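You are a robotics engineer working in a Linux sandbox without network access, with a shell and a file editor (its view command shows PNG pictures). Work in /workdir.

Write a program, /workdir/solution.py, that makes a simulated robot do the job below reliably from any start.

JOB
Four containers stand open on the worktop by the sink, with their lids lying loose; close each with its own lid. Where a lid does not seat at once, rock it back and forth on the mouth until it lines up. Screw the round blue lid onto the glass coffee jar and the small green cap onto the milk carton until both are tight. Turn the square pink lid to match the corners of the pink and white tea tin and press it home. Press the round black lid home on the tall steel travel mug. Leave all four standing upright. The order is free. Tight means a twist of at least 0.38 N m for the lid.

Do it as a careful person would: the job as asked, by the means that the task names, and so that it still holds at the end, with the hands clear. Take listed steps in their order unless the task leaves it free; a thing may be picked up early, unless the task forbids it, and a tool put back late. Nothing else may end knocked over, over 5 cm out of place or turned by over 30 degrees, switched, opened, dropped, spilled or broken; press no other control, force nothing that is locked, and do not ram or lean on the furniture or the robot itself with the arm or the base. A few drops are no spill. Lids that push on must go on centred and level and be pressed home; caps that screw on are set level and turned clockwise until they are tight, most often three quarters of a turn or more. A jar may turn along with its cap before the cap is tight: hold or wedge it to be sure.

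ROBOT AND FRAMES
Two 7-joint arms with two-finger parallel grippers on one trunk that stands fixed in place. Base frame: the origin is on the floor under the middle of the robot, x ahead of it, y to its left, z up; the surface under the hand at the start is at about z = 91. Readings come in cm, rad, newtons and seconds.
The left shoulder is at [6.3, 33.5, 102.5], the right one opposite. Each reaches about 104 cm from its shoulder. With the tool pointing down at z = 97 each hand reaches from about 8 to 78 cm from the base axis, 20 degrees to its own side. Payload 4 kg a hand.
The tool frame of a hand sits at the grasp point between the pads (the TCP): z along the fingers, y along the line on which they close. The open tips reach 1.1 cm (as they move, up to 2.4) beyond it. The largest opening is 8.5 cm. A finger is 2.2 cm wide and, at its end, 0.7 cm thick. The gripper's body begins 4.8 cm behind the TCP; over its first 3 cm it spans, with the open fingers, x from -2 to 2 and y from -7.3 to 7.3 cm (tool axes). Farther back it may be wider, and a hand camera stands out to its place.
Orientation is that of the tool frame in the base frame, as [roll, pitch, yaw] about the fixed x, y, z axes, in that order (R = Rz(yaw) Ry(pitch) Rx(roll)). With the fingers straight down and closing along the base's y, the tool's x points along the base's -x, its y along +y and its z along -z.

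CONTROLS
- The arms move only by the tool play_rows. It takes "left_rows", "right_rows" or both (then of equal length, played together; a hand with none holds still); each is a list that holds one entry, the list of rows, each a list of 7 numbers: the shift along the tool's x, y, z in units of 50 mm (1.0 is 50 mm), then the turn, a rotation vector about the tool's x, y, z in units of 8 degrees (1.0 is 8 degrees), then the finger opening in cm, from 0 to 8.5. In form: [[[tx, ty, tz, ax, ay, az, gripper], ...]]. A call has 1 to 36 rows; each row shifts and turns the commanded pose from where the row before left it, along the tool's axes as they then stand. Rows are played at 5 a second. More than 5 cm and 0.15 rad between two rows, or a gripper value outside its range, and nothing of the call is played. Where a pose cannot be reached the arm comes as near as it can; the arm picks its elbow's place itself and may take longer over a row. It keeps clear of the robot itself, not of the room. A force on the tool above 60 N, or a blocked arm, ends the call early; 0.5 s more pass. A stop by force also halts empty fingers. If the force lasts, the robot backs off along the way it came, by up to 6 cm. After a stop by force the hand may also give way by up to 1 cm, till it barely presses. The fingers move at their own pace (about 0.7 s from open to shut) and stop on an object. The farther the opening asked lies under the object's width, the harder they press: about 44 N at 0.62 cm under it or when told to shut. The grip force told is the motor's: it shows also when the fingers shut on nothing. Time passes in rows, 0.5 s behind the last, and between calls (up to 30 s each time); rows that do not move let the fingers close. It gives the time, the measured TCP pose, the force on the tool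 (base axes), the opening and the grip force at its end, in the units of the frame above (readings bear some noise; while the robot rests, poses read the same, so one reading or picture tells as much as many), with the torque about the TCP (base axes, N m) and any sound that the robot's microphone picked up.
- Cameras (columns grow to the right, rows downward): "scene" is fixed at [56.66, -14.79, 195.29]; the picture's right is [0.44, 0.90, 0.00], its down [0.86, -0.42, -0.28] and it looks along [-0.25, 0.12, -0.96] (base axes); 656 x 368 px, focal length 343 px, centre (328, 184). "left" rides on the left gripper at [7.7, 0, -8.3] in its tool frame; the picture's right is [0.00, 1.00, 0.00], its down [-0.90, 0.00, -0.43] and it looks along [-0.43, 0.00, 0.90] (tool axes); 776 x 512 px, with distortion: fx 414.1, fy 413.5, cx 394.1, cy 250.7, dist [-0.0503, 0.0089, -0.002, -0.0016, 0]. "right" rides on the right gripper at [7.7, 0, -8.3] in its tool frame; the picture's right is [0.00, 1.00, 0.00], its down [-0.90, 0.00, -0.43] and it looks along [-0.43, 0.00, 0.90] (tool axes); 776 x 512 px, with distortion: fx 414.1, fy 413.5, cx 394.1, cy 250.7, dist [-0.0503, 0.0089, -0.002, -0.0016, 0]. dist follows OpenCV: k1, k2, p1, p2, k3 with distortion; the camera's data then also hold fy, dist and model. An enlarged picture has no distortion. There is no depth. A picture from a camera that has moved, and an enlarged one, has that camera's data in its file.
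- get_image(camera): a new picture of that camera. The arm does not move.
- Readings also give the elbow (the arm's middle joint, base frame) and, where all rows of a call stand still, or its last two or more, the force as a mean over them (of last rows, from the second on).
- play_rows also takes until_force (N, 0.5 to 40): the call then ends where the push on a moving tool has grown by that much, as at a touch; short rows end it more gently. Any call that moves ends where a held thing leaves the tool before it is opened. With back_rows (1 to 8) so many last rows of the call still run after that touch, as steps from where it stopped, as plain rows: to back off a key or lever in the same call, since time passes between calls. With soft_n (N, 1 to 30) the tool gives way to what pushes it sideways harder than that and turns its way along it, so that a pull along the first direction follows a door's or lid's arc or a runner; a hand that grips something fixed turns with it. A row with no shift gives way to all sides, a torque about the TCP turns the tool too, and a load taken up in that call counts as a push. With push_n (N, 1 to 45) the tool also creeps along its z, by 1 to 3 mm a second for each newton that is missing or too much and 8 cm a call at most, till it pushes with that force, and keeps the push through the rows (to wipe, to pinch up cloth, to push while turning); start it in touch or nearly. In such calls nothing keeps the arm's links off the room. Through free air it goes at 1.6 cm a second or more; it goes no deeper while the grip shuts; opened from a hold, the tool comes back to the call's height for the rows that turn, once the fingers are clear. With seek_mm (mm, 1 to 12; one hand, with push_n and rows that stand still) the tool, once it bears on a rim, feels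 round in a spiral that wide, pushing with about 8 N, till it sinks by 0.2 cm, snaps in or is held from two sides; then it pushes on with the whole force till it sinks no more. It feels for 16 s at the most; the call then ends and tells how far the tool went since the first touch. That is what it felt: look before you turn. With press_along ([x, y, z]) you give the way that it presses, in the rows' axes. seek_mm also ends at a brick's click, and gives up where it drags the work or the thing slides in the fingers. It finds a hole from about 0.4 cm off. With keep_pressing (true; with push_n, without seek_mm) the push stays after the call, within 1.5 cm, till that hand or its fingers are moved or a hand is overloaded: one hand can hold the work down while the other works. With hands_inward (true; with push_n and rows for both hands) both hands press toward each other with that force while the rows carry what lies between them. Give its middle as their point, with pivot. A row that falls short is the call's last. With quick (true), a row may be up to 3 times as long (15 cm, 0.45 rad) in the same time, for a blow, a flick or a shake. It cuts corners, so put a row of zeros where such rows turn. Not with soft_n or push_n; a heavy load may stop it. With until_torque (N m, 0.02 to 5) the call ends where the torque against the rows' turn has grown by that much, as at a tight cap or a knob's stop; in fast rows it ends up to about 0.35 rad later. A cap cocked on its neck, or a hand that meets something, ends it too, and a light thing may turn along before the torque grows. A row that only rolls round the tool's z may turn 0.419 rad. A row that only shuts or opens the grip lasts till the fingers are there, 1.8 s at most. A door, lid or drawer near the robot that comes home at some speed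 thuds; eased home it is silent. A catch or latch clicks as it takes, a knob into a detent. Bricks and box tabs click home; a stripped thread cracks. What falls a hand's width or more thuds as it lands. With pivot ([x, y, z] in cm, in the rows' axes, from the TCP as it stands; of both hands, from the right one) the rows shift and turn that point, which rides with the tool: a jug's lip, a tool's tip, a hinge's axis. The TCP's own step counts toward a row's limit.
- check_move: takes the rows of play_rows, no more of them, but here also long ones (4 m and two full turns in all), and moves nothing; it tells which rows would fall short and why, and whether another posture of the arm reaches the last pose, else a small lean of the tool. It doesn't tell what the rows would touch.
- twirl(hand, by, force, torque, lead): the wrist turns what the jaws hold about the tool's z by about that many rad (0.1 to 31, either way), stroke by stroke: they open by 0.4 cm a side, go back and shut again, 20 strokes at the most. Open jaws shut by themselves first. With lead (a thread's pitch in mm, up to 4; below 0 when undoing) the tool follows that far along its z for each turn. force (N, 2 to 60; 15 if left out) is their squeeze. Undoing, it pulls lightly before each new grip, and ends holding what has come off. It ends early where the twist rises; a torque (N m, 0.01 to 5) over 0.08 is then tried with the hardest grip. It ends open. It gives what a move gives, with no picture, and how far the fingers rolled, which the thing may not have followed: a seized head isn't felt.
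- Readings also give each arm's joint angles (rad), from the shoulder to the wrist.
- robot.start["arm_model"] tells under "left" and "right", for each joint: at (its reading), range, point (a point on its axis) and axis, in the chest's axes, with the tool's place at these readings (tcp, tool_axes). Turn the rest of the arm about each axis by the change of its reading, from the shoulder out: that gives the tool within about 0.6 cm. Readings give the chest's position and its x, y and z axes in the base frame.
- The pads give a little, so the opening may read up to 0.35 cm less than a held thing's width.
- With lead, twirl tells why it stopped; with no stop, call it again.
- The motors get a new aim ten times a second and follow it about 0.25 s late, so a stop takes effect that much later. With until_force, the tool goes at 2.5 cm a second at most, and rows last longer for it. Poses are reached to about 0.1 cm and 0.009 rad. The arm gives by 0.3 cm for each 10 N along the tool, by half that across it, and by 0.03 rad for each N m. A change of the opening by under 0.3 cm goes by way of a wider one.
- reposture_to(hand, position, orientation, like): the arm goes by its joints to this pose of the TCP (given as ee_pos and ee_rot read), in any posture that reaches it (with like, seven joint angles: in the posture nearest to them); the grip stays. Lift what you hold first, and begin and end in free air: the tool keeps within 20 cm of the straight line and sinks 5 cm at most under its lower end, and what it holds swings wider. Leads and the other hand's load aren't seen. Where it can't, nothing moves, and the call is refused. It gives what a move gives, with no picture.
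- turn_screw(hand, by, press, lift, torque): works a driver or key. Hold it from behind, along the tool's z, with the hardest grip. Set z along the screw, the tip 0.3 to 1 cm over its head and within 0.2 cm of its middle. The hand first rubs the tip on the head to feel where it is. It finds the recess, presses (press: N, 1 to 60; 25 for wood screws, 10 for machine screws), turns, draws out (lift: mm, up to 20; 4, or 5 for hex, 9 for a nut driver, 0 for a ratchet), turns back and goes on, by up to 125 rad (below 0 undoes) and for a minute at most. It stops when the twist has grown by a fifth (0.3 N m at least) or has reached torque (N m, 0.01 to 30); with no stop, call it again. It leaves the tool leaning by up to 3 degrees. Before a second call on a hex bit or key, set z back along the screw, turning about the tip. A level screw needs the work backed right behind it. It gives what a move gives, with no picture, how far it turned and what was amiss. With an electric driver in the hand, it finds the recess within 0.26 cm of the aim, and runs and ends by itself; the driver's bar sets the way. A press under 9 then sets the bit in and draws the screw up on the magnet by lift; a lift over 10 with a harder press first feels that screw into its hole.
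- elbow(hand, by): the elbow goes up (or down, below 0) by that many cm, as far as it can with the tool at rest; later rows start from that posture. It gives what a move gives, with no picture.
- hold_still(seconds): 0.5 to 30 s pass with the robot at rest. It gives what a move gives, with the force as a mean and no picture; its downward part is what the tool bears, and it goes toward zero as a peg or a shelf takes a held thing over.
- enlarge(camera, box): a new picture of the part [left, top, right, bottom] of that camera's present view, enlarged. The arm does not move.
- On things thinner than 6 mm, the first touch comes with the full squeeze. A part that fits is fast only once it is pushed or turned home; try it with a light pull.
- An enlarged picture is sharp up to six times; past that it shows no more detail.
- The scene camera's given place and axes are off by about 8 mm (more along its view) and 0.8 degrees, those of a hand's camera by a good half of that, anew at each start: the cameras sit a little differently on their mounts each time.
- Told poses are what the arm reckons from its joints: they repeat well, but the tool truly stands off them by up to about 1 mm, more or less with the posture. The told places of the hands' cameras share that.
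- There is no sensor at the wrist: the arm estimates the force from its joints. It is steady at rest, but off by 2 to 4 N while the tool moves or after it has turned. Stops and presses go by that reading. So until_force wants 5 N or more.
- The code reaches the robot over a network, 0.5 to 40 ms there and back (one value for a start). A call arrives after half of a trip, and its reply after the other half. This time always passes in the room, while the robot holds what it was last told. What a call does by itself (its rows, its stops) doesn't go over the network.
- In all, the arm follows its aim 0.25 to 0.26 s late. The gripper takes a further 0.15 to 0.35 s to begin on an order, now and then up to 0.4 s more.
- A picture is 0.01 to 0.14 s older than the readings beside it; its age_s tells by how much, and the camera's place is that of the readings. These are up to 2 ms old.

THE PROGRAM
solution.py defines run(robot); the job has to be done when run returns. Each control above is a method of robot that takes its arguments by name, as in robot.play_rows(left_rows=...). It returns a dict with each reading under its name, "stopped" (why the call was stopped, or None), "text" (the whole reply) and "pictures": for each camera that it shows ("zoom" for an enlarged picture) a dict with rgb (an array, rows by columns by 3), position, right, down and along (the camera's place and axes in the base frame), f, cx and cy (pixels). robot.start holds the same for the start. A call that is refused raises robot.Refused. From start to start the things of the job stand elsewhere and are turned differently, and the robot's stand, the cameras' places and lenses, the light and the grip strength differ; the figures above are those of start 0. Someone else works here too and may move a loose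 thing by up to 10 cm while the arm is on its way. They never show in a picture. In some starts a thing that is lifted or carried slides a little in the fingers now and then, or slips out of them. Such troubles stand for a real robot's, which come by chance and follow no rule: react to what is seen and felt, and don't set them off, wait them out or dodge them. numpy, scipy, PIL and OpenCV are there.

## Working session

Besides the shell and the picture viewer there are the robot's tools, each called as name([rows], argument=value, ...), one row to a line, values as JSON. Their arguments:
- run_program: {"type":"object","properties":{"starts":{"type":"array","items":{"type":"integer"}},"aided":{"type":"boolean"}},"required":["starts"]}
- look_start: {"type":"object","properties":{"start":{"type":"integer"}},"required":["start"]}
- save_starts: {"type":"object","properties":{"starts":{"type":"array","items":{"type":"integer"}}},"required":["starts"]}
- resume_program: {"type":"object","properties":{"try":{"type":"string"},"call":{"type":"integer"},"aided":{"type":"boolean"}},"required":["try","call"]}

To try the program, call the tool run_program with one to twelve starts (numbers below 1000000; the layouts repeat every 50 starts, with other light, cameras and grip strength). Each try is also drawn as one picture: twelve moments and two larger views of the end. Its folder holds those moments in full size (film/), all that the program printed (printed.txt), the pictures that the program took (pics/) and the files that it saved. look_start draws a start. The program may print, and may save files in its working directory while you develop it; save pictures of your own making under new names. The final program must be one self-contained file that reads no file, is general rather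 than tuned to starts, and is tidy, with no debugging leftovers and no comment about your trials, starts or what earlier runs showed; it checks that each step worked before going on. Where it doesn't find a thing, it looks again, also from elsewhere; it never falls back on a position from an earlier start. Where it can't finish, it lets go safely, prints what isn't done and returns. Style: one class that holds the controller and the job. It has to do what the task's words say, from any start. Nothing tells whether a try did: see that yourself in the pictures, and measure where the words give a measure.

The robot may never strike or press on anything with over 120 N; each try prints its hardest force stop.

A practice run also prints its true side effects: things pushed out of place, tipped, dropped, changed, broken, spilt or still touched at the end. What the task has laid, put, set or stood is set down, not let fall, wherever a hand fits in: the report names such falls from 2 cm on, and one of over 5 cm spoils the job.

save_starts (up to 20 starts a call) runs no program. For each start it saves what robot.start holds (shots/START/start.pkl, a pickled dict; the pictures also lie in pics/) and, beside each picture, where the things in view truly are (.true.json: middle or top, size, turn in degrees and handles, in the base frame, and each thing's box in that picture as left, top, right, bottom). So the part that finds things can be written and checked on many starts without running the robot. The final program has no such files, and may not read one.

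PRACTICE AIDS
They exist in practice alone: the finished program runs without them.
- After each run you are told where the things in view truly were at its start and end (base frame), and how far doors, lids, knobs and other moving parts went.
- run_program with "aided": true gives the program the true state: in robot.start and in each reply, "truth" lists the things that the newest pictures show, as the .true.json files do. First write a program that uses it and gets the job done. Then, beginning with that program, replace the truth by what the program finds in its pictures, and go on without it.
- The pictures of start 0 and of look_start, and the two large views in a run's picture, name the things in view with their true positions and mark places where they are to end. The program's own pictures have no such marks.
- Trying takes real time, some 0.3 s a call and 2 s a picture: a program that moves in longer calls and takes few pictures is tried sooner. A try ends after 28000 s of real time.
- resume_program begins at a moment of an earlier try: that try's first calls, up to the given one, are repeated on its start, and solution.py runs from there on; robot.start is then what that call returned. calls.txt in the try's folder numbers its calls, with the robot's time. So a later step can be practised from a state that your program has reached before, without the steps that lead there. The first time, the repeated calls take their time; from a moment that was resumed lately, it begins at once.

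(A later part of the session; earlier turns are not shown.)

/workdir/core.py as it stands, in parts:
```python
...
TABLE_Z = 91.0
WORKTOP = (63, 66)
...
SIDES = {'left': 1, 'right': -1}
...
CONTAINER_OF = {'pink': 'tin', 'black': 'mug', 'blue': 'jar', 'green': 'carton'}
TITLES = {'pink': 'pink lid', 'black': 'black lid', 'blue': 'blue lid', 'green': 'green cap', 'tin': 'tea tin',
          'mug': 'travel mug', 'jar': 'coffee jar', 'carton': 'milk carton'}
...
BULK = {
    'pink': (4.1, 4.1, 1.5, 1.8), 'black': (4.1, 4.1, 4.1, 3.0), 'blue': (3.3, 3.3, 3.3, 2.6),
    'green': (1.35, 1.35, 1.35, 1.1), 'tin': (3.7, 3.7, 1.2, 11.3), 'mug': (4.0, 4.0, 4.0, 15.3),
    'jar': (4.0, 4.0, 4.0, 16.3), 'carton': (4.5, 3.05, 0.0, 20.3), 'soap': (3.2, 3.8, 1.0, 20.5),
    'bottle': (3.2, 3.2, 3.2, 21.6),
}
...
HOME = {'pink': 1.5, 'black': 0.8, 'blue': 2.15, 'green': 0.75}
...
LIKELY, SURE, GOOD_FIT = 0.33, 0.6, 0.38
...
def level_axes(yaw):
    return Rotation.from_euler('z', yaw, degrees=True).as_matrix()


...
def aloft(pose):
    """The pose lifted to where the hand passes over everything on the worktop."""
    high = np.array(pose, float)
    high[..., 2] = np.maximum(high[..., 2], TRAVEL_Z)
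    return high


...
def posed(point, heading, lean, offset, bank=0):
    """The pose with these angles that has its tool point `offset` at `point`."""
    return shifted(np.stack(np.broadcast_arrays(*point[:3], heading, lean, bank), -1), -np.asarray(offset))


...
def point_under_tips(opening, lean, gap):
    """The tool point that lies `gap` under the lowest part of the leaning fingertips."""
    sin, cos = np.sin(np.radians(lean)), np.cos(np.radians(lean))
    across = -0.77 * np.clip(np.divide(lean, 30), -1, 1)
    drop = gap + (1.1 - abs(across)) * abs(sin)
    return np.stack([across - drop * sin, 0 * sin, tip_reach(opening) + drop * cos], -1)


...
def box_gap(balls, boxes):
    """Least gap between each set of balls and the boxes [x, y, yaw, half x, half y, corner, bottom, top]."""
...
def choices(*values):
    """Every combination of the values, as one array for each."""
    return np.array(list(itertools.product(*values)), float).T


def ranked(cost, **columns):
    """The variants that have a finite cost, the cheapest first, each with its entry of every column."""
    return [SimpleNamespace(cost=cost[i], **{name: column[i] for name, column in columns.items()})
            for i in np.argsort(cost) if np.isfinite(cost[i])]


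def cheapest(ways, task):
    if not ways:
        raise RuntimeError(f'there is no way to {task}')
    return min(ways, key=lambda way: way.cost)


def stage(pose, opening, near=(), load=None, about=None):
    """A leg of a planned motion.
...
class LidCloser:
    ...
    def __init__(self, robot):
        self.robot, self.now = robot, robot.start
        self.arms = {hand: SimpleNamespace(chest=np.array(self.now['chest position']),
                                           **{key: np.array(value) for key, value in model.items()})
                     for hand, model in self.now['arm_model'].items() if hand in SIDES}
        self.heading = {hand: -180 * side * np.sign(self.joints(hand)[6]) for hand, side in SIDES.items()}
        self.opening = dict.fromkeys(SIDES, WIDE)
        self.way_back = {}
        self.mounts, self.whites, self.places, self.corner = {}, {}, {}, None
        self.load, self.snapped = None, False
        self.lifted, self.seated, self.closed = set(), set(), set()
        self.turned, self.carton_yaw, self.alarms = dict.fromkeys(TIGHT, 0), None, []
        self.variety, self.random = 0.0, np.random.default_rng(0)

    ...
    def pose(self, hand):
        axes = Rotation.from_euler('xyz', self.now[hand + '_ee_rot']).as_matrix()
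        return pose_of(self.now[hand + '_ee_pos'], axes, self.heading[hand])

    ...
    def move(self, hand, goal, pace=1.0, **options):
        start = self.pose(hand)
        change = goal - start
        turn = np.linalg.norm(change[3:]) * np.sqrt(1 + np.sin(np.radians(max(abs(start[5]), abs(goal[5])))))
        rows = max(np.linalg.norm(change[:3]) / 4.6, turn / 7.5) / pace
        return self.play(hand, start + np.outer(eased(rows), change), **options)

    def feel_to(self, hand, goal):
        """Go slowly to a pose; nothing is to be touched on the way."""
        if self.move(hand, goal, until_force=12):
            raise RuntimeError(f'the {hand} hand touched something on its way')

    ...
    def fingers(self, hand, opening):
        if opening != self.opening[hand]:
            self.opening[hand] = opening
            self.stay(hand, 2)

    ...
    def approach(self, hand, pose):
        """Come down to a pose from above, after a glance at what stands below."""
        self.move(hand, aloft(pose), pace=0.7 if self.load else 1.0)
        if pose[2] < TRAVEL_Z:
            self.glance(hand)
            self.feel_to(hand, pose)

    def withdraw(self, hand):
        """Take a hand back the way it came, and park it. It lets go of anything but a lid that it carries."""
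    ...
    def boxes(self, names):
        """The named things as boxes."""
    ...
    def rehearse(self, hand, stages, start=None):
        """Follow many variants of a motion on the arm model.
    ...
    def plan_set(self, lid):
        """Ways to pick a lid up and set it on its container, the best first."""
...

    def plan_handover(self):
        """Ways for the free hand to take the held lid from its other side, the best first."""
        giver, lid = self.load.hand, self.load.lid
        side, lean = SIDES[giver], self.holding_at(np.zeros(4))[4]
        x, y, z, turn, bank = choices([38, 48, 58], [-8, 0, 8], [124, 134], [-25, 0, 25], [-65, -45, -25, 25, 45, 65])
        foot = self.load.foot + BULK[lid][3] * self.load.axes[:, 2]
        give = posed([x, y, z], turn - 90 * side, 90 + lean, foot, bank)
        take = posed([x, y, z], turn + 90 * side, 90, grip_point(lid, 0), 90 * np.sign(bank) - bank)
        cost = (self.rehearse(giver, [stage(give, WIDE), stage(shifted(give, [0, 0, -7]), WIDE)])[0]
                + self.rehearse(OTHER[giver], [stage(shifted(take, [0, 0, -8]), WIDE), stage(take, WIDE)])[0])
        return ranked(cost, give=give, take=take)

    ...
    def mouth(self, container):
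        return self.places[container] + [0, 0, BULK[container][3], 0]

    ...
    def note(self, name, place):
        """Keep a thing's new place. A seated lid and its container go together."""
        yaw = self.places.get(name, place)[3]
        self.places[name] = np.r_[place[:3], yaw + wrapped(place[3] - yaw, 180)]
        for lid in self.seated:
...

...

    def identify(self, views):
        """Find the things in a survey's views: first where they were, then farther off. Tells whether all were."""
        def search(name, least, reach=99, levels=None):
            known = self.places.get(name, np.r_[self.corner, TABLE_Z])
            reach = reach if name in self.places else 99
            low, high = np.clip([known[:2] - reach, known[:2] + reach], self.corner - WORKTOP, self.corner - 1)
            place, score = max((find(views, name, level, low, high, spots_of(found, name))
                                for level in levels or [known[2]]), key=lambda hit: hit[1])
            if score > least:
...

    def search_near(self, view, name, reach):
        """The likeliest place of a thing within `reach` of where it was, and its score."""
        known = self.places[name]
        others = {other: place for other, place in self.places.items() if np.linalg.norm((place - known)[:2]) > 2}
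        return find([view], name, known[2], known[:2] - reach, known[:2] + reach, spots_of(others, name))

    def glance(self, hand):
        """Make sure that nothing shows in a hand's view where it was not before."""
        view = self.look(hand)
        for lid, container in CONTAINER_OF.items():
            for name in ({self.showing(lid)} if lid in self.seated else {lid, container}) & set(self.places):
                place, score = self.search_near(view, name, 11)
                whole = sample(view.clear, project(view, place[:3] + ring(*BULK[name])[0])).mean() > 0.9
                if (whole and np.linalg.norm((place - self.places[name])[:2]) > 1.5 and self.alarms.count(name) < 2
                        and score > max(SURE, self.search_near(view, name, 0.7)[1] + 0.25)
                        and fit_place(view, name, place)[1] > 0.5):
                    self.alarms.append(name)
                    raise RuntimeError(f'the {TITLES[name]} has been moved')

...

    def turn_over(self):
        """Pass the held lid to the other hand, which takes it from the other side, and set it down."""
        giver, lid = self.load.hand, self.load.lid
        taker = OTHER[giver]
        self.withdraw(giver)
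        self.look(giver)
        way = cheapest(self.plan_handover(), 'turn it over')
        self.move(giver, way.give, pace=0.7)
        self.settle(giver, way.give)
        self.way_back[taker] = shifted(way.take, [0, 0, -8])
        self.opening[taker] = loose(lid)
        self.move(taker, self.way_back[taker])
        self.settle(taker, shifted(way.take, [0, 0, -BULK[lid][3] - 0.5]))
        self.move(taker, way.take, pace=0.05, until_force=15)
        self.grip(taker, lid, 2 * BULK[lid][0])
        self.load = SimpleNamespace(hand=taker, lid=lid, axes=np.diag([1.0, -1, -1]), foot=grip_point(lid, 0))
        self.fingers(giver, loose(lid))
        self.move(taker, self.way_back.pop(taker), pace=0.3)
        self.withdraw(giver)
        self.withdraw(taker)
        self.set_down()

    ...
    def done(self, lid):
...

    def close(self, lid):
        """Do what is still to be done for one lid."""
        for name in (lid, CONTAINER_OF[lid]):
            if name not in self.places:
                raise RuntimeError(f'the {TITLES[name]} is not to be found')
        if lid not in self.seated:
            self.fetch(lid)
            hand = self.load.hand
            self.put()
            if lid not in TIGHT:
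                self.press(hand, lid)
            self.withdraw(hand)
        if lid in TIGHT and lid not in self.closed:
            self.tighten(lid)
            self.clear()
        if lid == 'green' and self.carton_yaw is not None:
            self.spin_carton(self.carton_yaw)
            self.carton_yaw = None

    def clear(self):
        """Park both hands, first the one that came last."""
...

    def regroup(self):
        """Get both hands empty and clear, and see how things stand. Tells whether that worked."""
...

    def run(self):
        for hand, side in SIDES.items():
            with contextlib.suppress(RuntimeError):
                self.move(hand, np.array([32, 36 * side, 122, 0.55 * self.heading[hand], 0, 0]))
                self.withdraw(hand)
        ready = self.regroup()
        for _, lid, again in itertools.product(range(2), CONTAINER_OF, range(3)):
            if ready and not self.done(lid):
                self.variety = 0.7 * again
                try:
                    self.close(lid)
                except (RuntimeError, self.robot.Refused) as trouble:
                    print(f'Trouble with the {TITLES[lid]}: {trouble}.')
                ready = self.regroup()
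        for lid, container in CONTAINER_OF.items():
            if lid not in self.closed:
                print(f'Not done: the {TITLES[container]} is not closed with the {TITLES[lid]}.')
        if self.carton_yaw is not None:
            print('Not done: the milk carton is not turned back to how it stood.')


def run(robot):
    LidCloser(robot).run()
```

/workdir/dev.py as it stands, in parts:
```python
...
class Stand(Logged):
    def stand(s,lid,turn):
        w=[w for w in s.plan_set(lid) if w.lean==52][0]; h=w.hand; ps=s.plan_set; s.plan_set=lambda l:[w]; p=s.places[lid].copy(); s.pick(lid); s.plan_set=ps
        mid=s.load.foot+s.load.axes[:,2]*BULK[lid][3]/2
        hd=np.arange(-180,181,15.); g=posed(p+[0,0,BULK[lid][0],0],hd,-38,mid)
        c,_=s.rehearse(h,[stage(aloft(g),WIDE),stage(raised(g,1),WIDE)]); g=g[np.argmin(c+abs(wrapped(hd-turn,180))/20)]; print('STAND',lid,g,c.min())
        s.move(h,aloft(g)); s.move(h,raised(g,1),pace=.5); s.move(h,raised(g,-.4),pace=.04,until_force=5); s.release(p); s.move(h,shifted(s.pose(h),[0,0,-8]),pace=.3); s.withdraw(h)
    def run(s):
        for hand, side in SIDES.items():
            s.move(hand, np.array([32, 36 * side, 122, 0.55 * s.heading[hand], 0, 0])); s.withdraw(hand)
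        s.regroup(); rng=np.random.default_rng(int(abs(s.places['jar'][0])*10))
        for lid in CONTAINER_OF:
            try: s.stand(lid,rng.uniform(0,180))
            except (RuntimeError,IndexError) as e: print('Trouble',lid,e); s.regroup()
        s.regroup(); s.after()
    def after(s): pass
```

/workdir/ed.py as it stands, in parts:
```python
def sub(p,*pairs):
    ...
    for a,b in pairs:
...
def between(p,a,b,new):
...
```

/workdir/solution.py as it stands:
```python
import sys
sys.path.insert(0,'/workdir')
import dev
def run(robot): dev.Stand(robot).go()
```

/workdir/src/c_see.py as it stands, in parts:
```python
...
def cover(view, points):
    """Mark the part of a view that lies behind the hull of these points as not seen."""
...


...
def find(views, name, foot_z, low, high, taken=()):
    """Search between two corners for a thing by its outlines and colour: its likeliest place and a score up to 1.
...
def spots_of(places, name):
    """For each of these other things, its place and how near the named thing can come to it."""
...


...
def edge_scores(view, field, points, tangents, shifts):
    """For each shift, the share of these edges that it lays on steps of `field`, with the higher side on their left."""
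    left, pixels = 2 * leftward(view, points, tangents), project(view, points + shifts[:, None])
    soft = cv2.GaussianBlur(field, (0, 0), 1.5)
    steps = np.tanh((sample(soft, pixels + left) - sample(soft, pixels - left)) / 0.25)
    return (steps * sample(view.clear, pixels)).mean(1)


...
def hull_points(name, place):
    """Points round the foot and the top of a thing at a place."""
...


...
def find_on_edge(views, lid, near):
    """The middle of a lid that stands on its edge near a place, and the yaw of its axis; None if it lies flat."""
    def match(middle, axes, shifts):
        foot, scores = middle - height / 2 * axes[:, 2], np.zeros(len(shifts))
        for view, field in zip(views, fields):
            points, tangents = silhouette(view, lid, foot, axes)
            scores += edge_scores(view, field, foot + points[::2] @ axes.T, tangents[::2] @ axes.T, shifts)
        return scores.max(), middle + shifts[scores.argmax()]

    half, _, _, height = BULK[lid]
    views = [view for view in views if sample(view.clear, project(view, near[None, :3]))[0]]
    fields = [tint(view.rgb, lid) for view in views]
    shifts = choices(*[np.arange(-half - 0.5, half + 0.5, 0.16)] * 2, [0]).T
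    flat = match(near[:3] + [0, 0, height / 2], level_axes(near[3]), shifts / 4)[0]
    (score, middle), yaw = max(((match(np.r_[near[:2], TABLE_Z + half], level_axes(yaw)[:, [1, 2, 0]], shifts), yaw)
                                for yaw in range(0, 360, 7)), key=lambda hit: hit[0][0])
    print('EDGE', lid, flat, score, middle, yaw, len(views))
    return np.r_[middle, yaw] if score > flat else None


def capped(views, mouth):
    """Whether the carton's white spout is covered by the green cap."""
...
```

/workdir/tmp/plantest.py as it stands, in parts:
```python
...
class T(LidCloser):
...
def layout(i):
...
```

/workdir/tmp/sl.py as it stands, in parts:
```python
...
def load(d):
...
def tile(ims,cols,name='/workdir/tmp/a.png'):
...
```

```bash
cd /workdir && python - <<'E'
from ed import sub,between
sub('src/c_see.py',('''    print('EDGE', lid, flat, score, middle, yaw, len(views))
''',''),('"""For each shift, the share of these edges that it lays on steps of `field`, with the higher side on their left."""','"""For each shift, the share of these edges that it lays on steps of `field` that rise to their left."""'))
between('src/f_look.py','    def identify(self, views):','    def search_near(','''    def search(self, views, found, name, least, reach=99, levels=None):
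        """Search a survey's views for a thing, clear of those found so far, and add it to them if it scores enough."""
        known = self.places.get(name, np.r_[self.corner, TABLE_Z])
        reach = reach if name in self.places else 99
        low, high = np.clip([known[:2] - reach, known[:2] + reach], self.corner - WORKTOP, self.corner - 1)
        place, score = max((find(views, name, level, low, high, spots_of(found, name))
                            for level in levels or [known[2]]), key=lambda hit: hit[1])
        if score > least:
            found[name] = place
            self.note(name, place)
        return score > least

    def identify(self, views):
        """Find the things in a survey's views: first where they were, then farther off. Tells whether all were."""
        found = {}
        for least, reach in ((SURE, 1.5), (LIKELY, 1.5), (LIKELY, 13)):
            for name in ('carton', 'soap', 'bottle'):
                if name not in found:
                    self.search(views, found, name, least, reach)
            for lid in ('black', 'pink', 'blue'):
                container, atop = CONTAINER_OF[lid], lid in self.places and self.places[lid][2] > TABLE_Z + 8
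                if container not in found and atop and self.search(views, found, lid, SURE, reach + 1):
                    found[container] = self.places[container]
                if container not in found and lid not in self.closed:
                    self.search(views, found, container, least, reach)
        self.seated &= {*found, *self.closed}
        if 'carton' in found and capped(views, self.mouth('carton')):
            found['green'] = self.places['green'] = self.mouth('carton') - [0, 0, HOME['green'], 0]
            self.seated.add('green')
        self.find_loose(copy.deepcopy(views), found)
        return len(found) + bool(self.load) == len(BULK)

    def find_loose(self, views, found):
        """Find the lids that are not on their containers. One that has fallen may lie high, or stand on its edge."""
        for view, name in itertools.product(views, found):
            cover(view, hull_points(name, self.places[name]))
        self.standing.clear()
        for lid in CONTAINER_OF:
            if lid in found or lid in self.closed or (self.load and self.load.lid == lid):
                continue
            if not self.search(views, found, lid, SURE, levels=[TABLE_Z]):
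                self.search(views, found, lid, LIKELY, levels=list(TABLE_Z + np.arange(0, 21, 1.5)))
            stance = find_on_edge(views, lid, found[lid]) if lid in found and lid in self.lifted else None
            if stance is not None:
                self.places[lid] = stance + [0, 0, BULK[lid][0] - BULK[lid][3], 0]
                self.standing.add(lid)

''')
sub('src/f_look.py',('& set(self.places):','& set(self.places) - self.standing:'))
sub('src/d_move.py',('self.lifted, self.seated, self.closed = set(), set(), set()','self.lifted, self.standing, self.seated, self.closed = set(), set(), set(), set()'))
sub('src/e_plan.py',('    def plan_handover(self):','''    def plan_tip(self, lid):
        """Ways to tip a standing lid over onto free worktop with a fingertip, if may be top up; the best first."""
        place, (half, _, _, height), ways = self.places[lid], BULK[lid], []
        turn, heading, lean = choices([180, 0], np.arange(-135, 136, 22.5), [0, 20, 40])
        push = np.exp(1j * np.radians(place[3] + turn))
        spots = place[0] + 1j * place[1] + np.outer([-height / 2 - 2.8, 0.3 * half, half + height / 2], push)
        start, end, landing = posed([spots.real.ravel(), spots.imag.ravel(), TABLE_Z + 1.55 * half], np.tile(heading, 3),
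                                    np.tile(lean, 3), point_under_tips(0.5, np.tile(lean, 3), 0)).reshape(3, -1, 6)
        inside = np.minimum(self.corner - landing[:, :2], landing[:, :2] - self.corner + WORKTOP).min(1)
        room = np.minimum(box_gap(landing[:, None, :4] * [1, 1, 1, 0], self.boxes(set(self.places) - {lid})), inside)
        for hand in SIDES:
            cost, _ = self.rehearse(hand, [stage(pose, 0.5, [lid]) for pose in (aloft(start), start, end)])
            ways += ranked(cost + 2 * (turn == 0) + 12 * np.exp((half - room) / 2),
                           hand=[hand] * len(cost), start=start, end=end)
        return ways

    def plan_handover(self):'''))
sub('src/g_job.py',('''    def turn_over(self):''','''    def tip_over(self, lid):
        """Lay a lid that stands on its edge flat."""
        way = cheapest(self.plan_tip(lid), 'lay it flat')
        self.fingers(way.hand, 0.5)
        self.approach(way.hand, way.start)
        self.feel_to(way.hand, way.end)

    def turn_over(self):'''),('''        if lid not in self.seated:
            self.fetch''','''        if lid in self.standing:
            self.tip_over(lid)
            return
        if lid not in self.seated:
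            self.fetch'''),('CONTAINER_OF, range(3)):','CONTAINER_OF, range(4)):'),('"""Do what is still to be done for one lid."""','"""Go on with one lid from how it was last seen."""'))
between('src/e_plan.py','        push = np.exp(1j','        inside = ','''        push = np.c_[np.cos(np.radians(place[3] + turn)), np.sin(np.radians(place[3] + turn))]
        start, end = (posed([*(place[:2] + ahead * push).T, TABLE_Z + 1.55 * half], heading, lean,
                            point_under_tips(0.5, lean, 0)) for ahead in (-height / 2 - 2.8, 0.3 * half))
        landing = np.c_[place[:2] + (half + height / 2) * push, np.tile([TABLE_Z, 0], (len(push), 1))]
''')
sub('src/e_plan.py',('landing[:, None, :4] * [1, 1, 1, 0]','landing[:, None]'),(', if may be top up; the best first.',', top up if may be.'))
sub('dev.py',('''    def after(s): pass
''','''    def after(s):
        for lid in CONTAINER_OF:
            if lid in s.standing:
                try: print('TIP',lid,s.places[lid]); s.tip_over(lid); s.clear()
                except RuntimeError as e: print('Trouble',lid,e); s.clear()
        s.regroup(); print('TIP end',s.standing)
        s.job()
    def locate(s,v,n):
        super().locate(v,n)
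        if s.load: s.places[n][:2]+=level_axes(s.pose(s.load.hand)[3]+{'pink':0,'black':100,'blue':180,'green':250}[s.load.lid])[:2,0]*.27
'''),("print('STAND',lid,g,c.min())","print('STAND',lid,g,c.min()); assert c.min()<99"),('(RuntimeError,IndexError)','(RuntimeError,IndexError,AssertionError)'),
("w=[w for w in s.plan_set(lid) if w.lean==52][0]","w=[w for w in s.plan_set(lid) if w.lean==52 and w.hand==('left' if lid=='black' else 'right')][0]"))
between('src/g_job.py','    def run(self):','\n\ndef run(robot)','''    def unfold(self):
        """Bring both hands out to the sides, with their cameras turned to the front."""
        for hand, side in SIDES.items():
            with contextlib.suppress(RuntimeError):
                self.move(hand, np.array([32, 36 * side, 122, 0.55 * self.heading[hand], 0, 0]))
                self.withdraw(hand)

    def job(self):
        ready = self.regroup()
        for _, lid, again in itertools.product(range(2), CONTAINER_OF, range(4)):
            if ready and not self.done(lid):
                self.variety = 0.7 * again
                try:
                    self.close(lid)
                except (RuntimeError, self.robot.Refused) as trouble:
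                    print(f'Trouble with the {TITLES[lid]}: {trouble}.')
                ready = self.regroup()
        for lid, container in CONTAINER_OF.items():
            if lid not in self.closed:
                print(f'Not done: the {TITLES[container]} is not closed with the {TITLES[lid]}.')
        if self.carton_yaw is not None:
            print('Not done: the milk carton is not turned back to how it stood.')

    def run(self):
        self.unfold()
        self.job()
''')
E
./build.sh; python -m pyflakes core.py 2>/dev/null; cat > tmp/lo.py <<'E'
import sys; sys.path.insert(0,'/workdir/tmp')
from plantest import *
t=T(); t.places,t.corner=layout(0)
for l in CONTAINER_OF:
    t.places[l][2]+=2*BULK[l][0]-BULK[l][3]
    for y in (0,100,200): t.places[l][3]=y; w=cheapest(t.plan_tip(l),''); print(l,y,w.hand,w.start,w.end,round(w.cost,1))
E
python tmp/lo.py; ./use.sh Stand
```

```text
1473 core.py
pink 0 right [ 33.6 -28.3 100.   67.5  20.    0. ] [ 28.6 -28.3 100.   67.5  20.    0. ] 2.3
pink 100 right [ 29.2 -24.7 100.   67.5  20.    0. ] [ 30.1 -29.5 100.   67.5  20.    0. ] 5.1
pink 200 right [ 26.4 -29.6 100.   67.5  20.    0. ] [ 31.  -27.9 100.   67.5  20.    0. ] 1.2
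black 0 left [ 23.7  16.4 100.  -90.   20.    0. ] [ 29.2  16.4 100.  -90.   20.    0. ] 4.2
black 100 left [ 27.3  20.6 100.  -90.   20.    0. ] [ 28.2  15.1 100.  -90.   20.    0. ] 3.7
black 200 left [ 24.   14.9 100.  -90.   20.    0. ] [ 29.2  16.8 100.  -90.   20.    0. ] 1.8
blue 0 right [ 23.9 -14.4  98.8  90.   20.    0. ] [ 29.  -14.4  98.8  90.   20.    0. ] 3.0
blue 100 right [ 27.3 -10.3  98.8  90.   20.    0. ] [ 28.2 -15.3  98.8  90.   20.    0. ] 1.7
blue 200 right [ 24.1 -15.8  98.8  90.   20.    0. ] [ 28.9 -14.   98.8  90.   20.    0. ] 1.0
green 0 right [ 31.7  -0.9  95.7 112.5  40.    0. ] [ 28.   -0.9  95.7 112.5  40.    0. ] 2.9
green 100 left [ 27.2   3.6  95.8 -45.   20.    0. ] [ 27.8  -0.1  95.8 -45.   20.    0. ] 1.9
green 200 right [24.9 -1.5 95.8 90.  20.   0. ] [28.4 -0.2 95.8 90.  20.   0. ] 3.3
```

```bash
cd /workdir && ls && wc -l src/*.py && cat use.sh sm.sh cl.sh build.sh
```

```text
__pycache__
build.sh
cl.sh
core.py
dev.py
ed.py
kin.py
last.sh
lg.sh
lib.py
mont.py
pics
runs
shots
sm.sh
solution.py
src
start0
tmp
use.sh
vis.py
  101 src/a_head.py
  207 src/b_arm.py
  309 src/c_see.py
  141 src/d_move.py
  226 src/e_plan.py
  143 src/f_look.py
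  346 src/g_job.py
 1473 total
#!/bin/bash
cd /workdir; printf "import sys\nsys.path.insert(0,'/workdir')\nimport dev\ndef run(robot): dev.$1(robot).go()\n" > solution.py
#!/bin/bash
# summary of runs
for d in /workdir/runs/$1*; do echo "== $(basename $d)"; grep -h "^Trouble\|^While\|^Not done\|^END\|Error\|^PLAN" $d/log.txt | cut -c1-230;  grep -h "heard\|leant\|out of reach" $d/log.txt | grep -v "heard: snap'" | sed 's/ [lr] \[.* w [0-9.]*//' | cut -c1-260 | head -${2:-6}; grep -h "^TWIST" $d/log.txt | awk 'NR%2{a=$2;next}{printf "%.2f(%d) ",a-$2,$NF}'; echo; done
#!/bin/bash
# cl.sh run from to [exclude]: log between call numbers
f=$(ls -d /workdir/runs/*$1 | tail -1)/log.txt
awk -v a=$2 -v b=$3 '$1+0>=a{f=1} $1+0>b{exit} f' $f | grep -v "shoot\|JOINTS\|twist [lr]${4:+\|$4}" | sed 's/close\///; s/tighten\///; s/feel_to\/move//; s/  */ /g; s/\[ /[/g; s/, /,/g; s/the torque grew by the amount asked/TORQUE/' | cut -c1-${W:-230}
#!/bin/bash
cd /workdir; cat src/*.py > core.py; python -c "import core" && (python -m pyflakes core.py 2>/dev/null; wc -l core.py)
```

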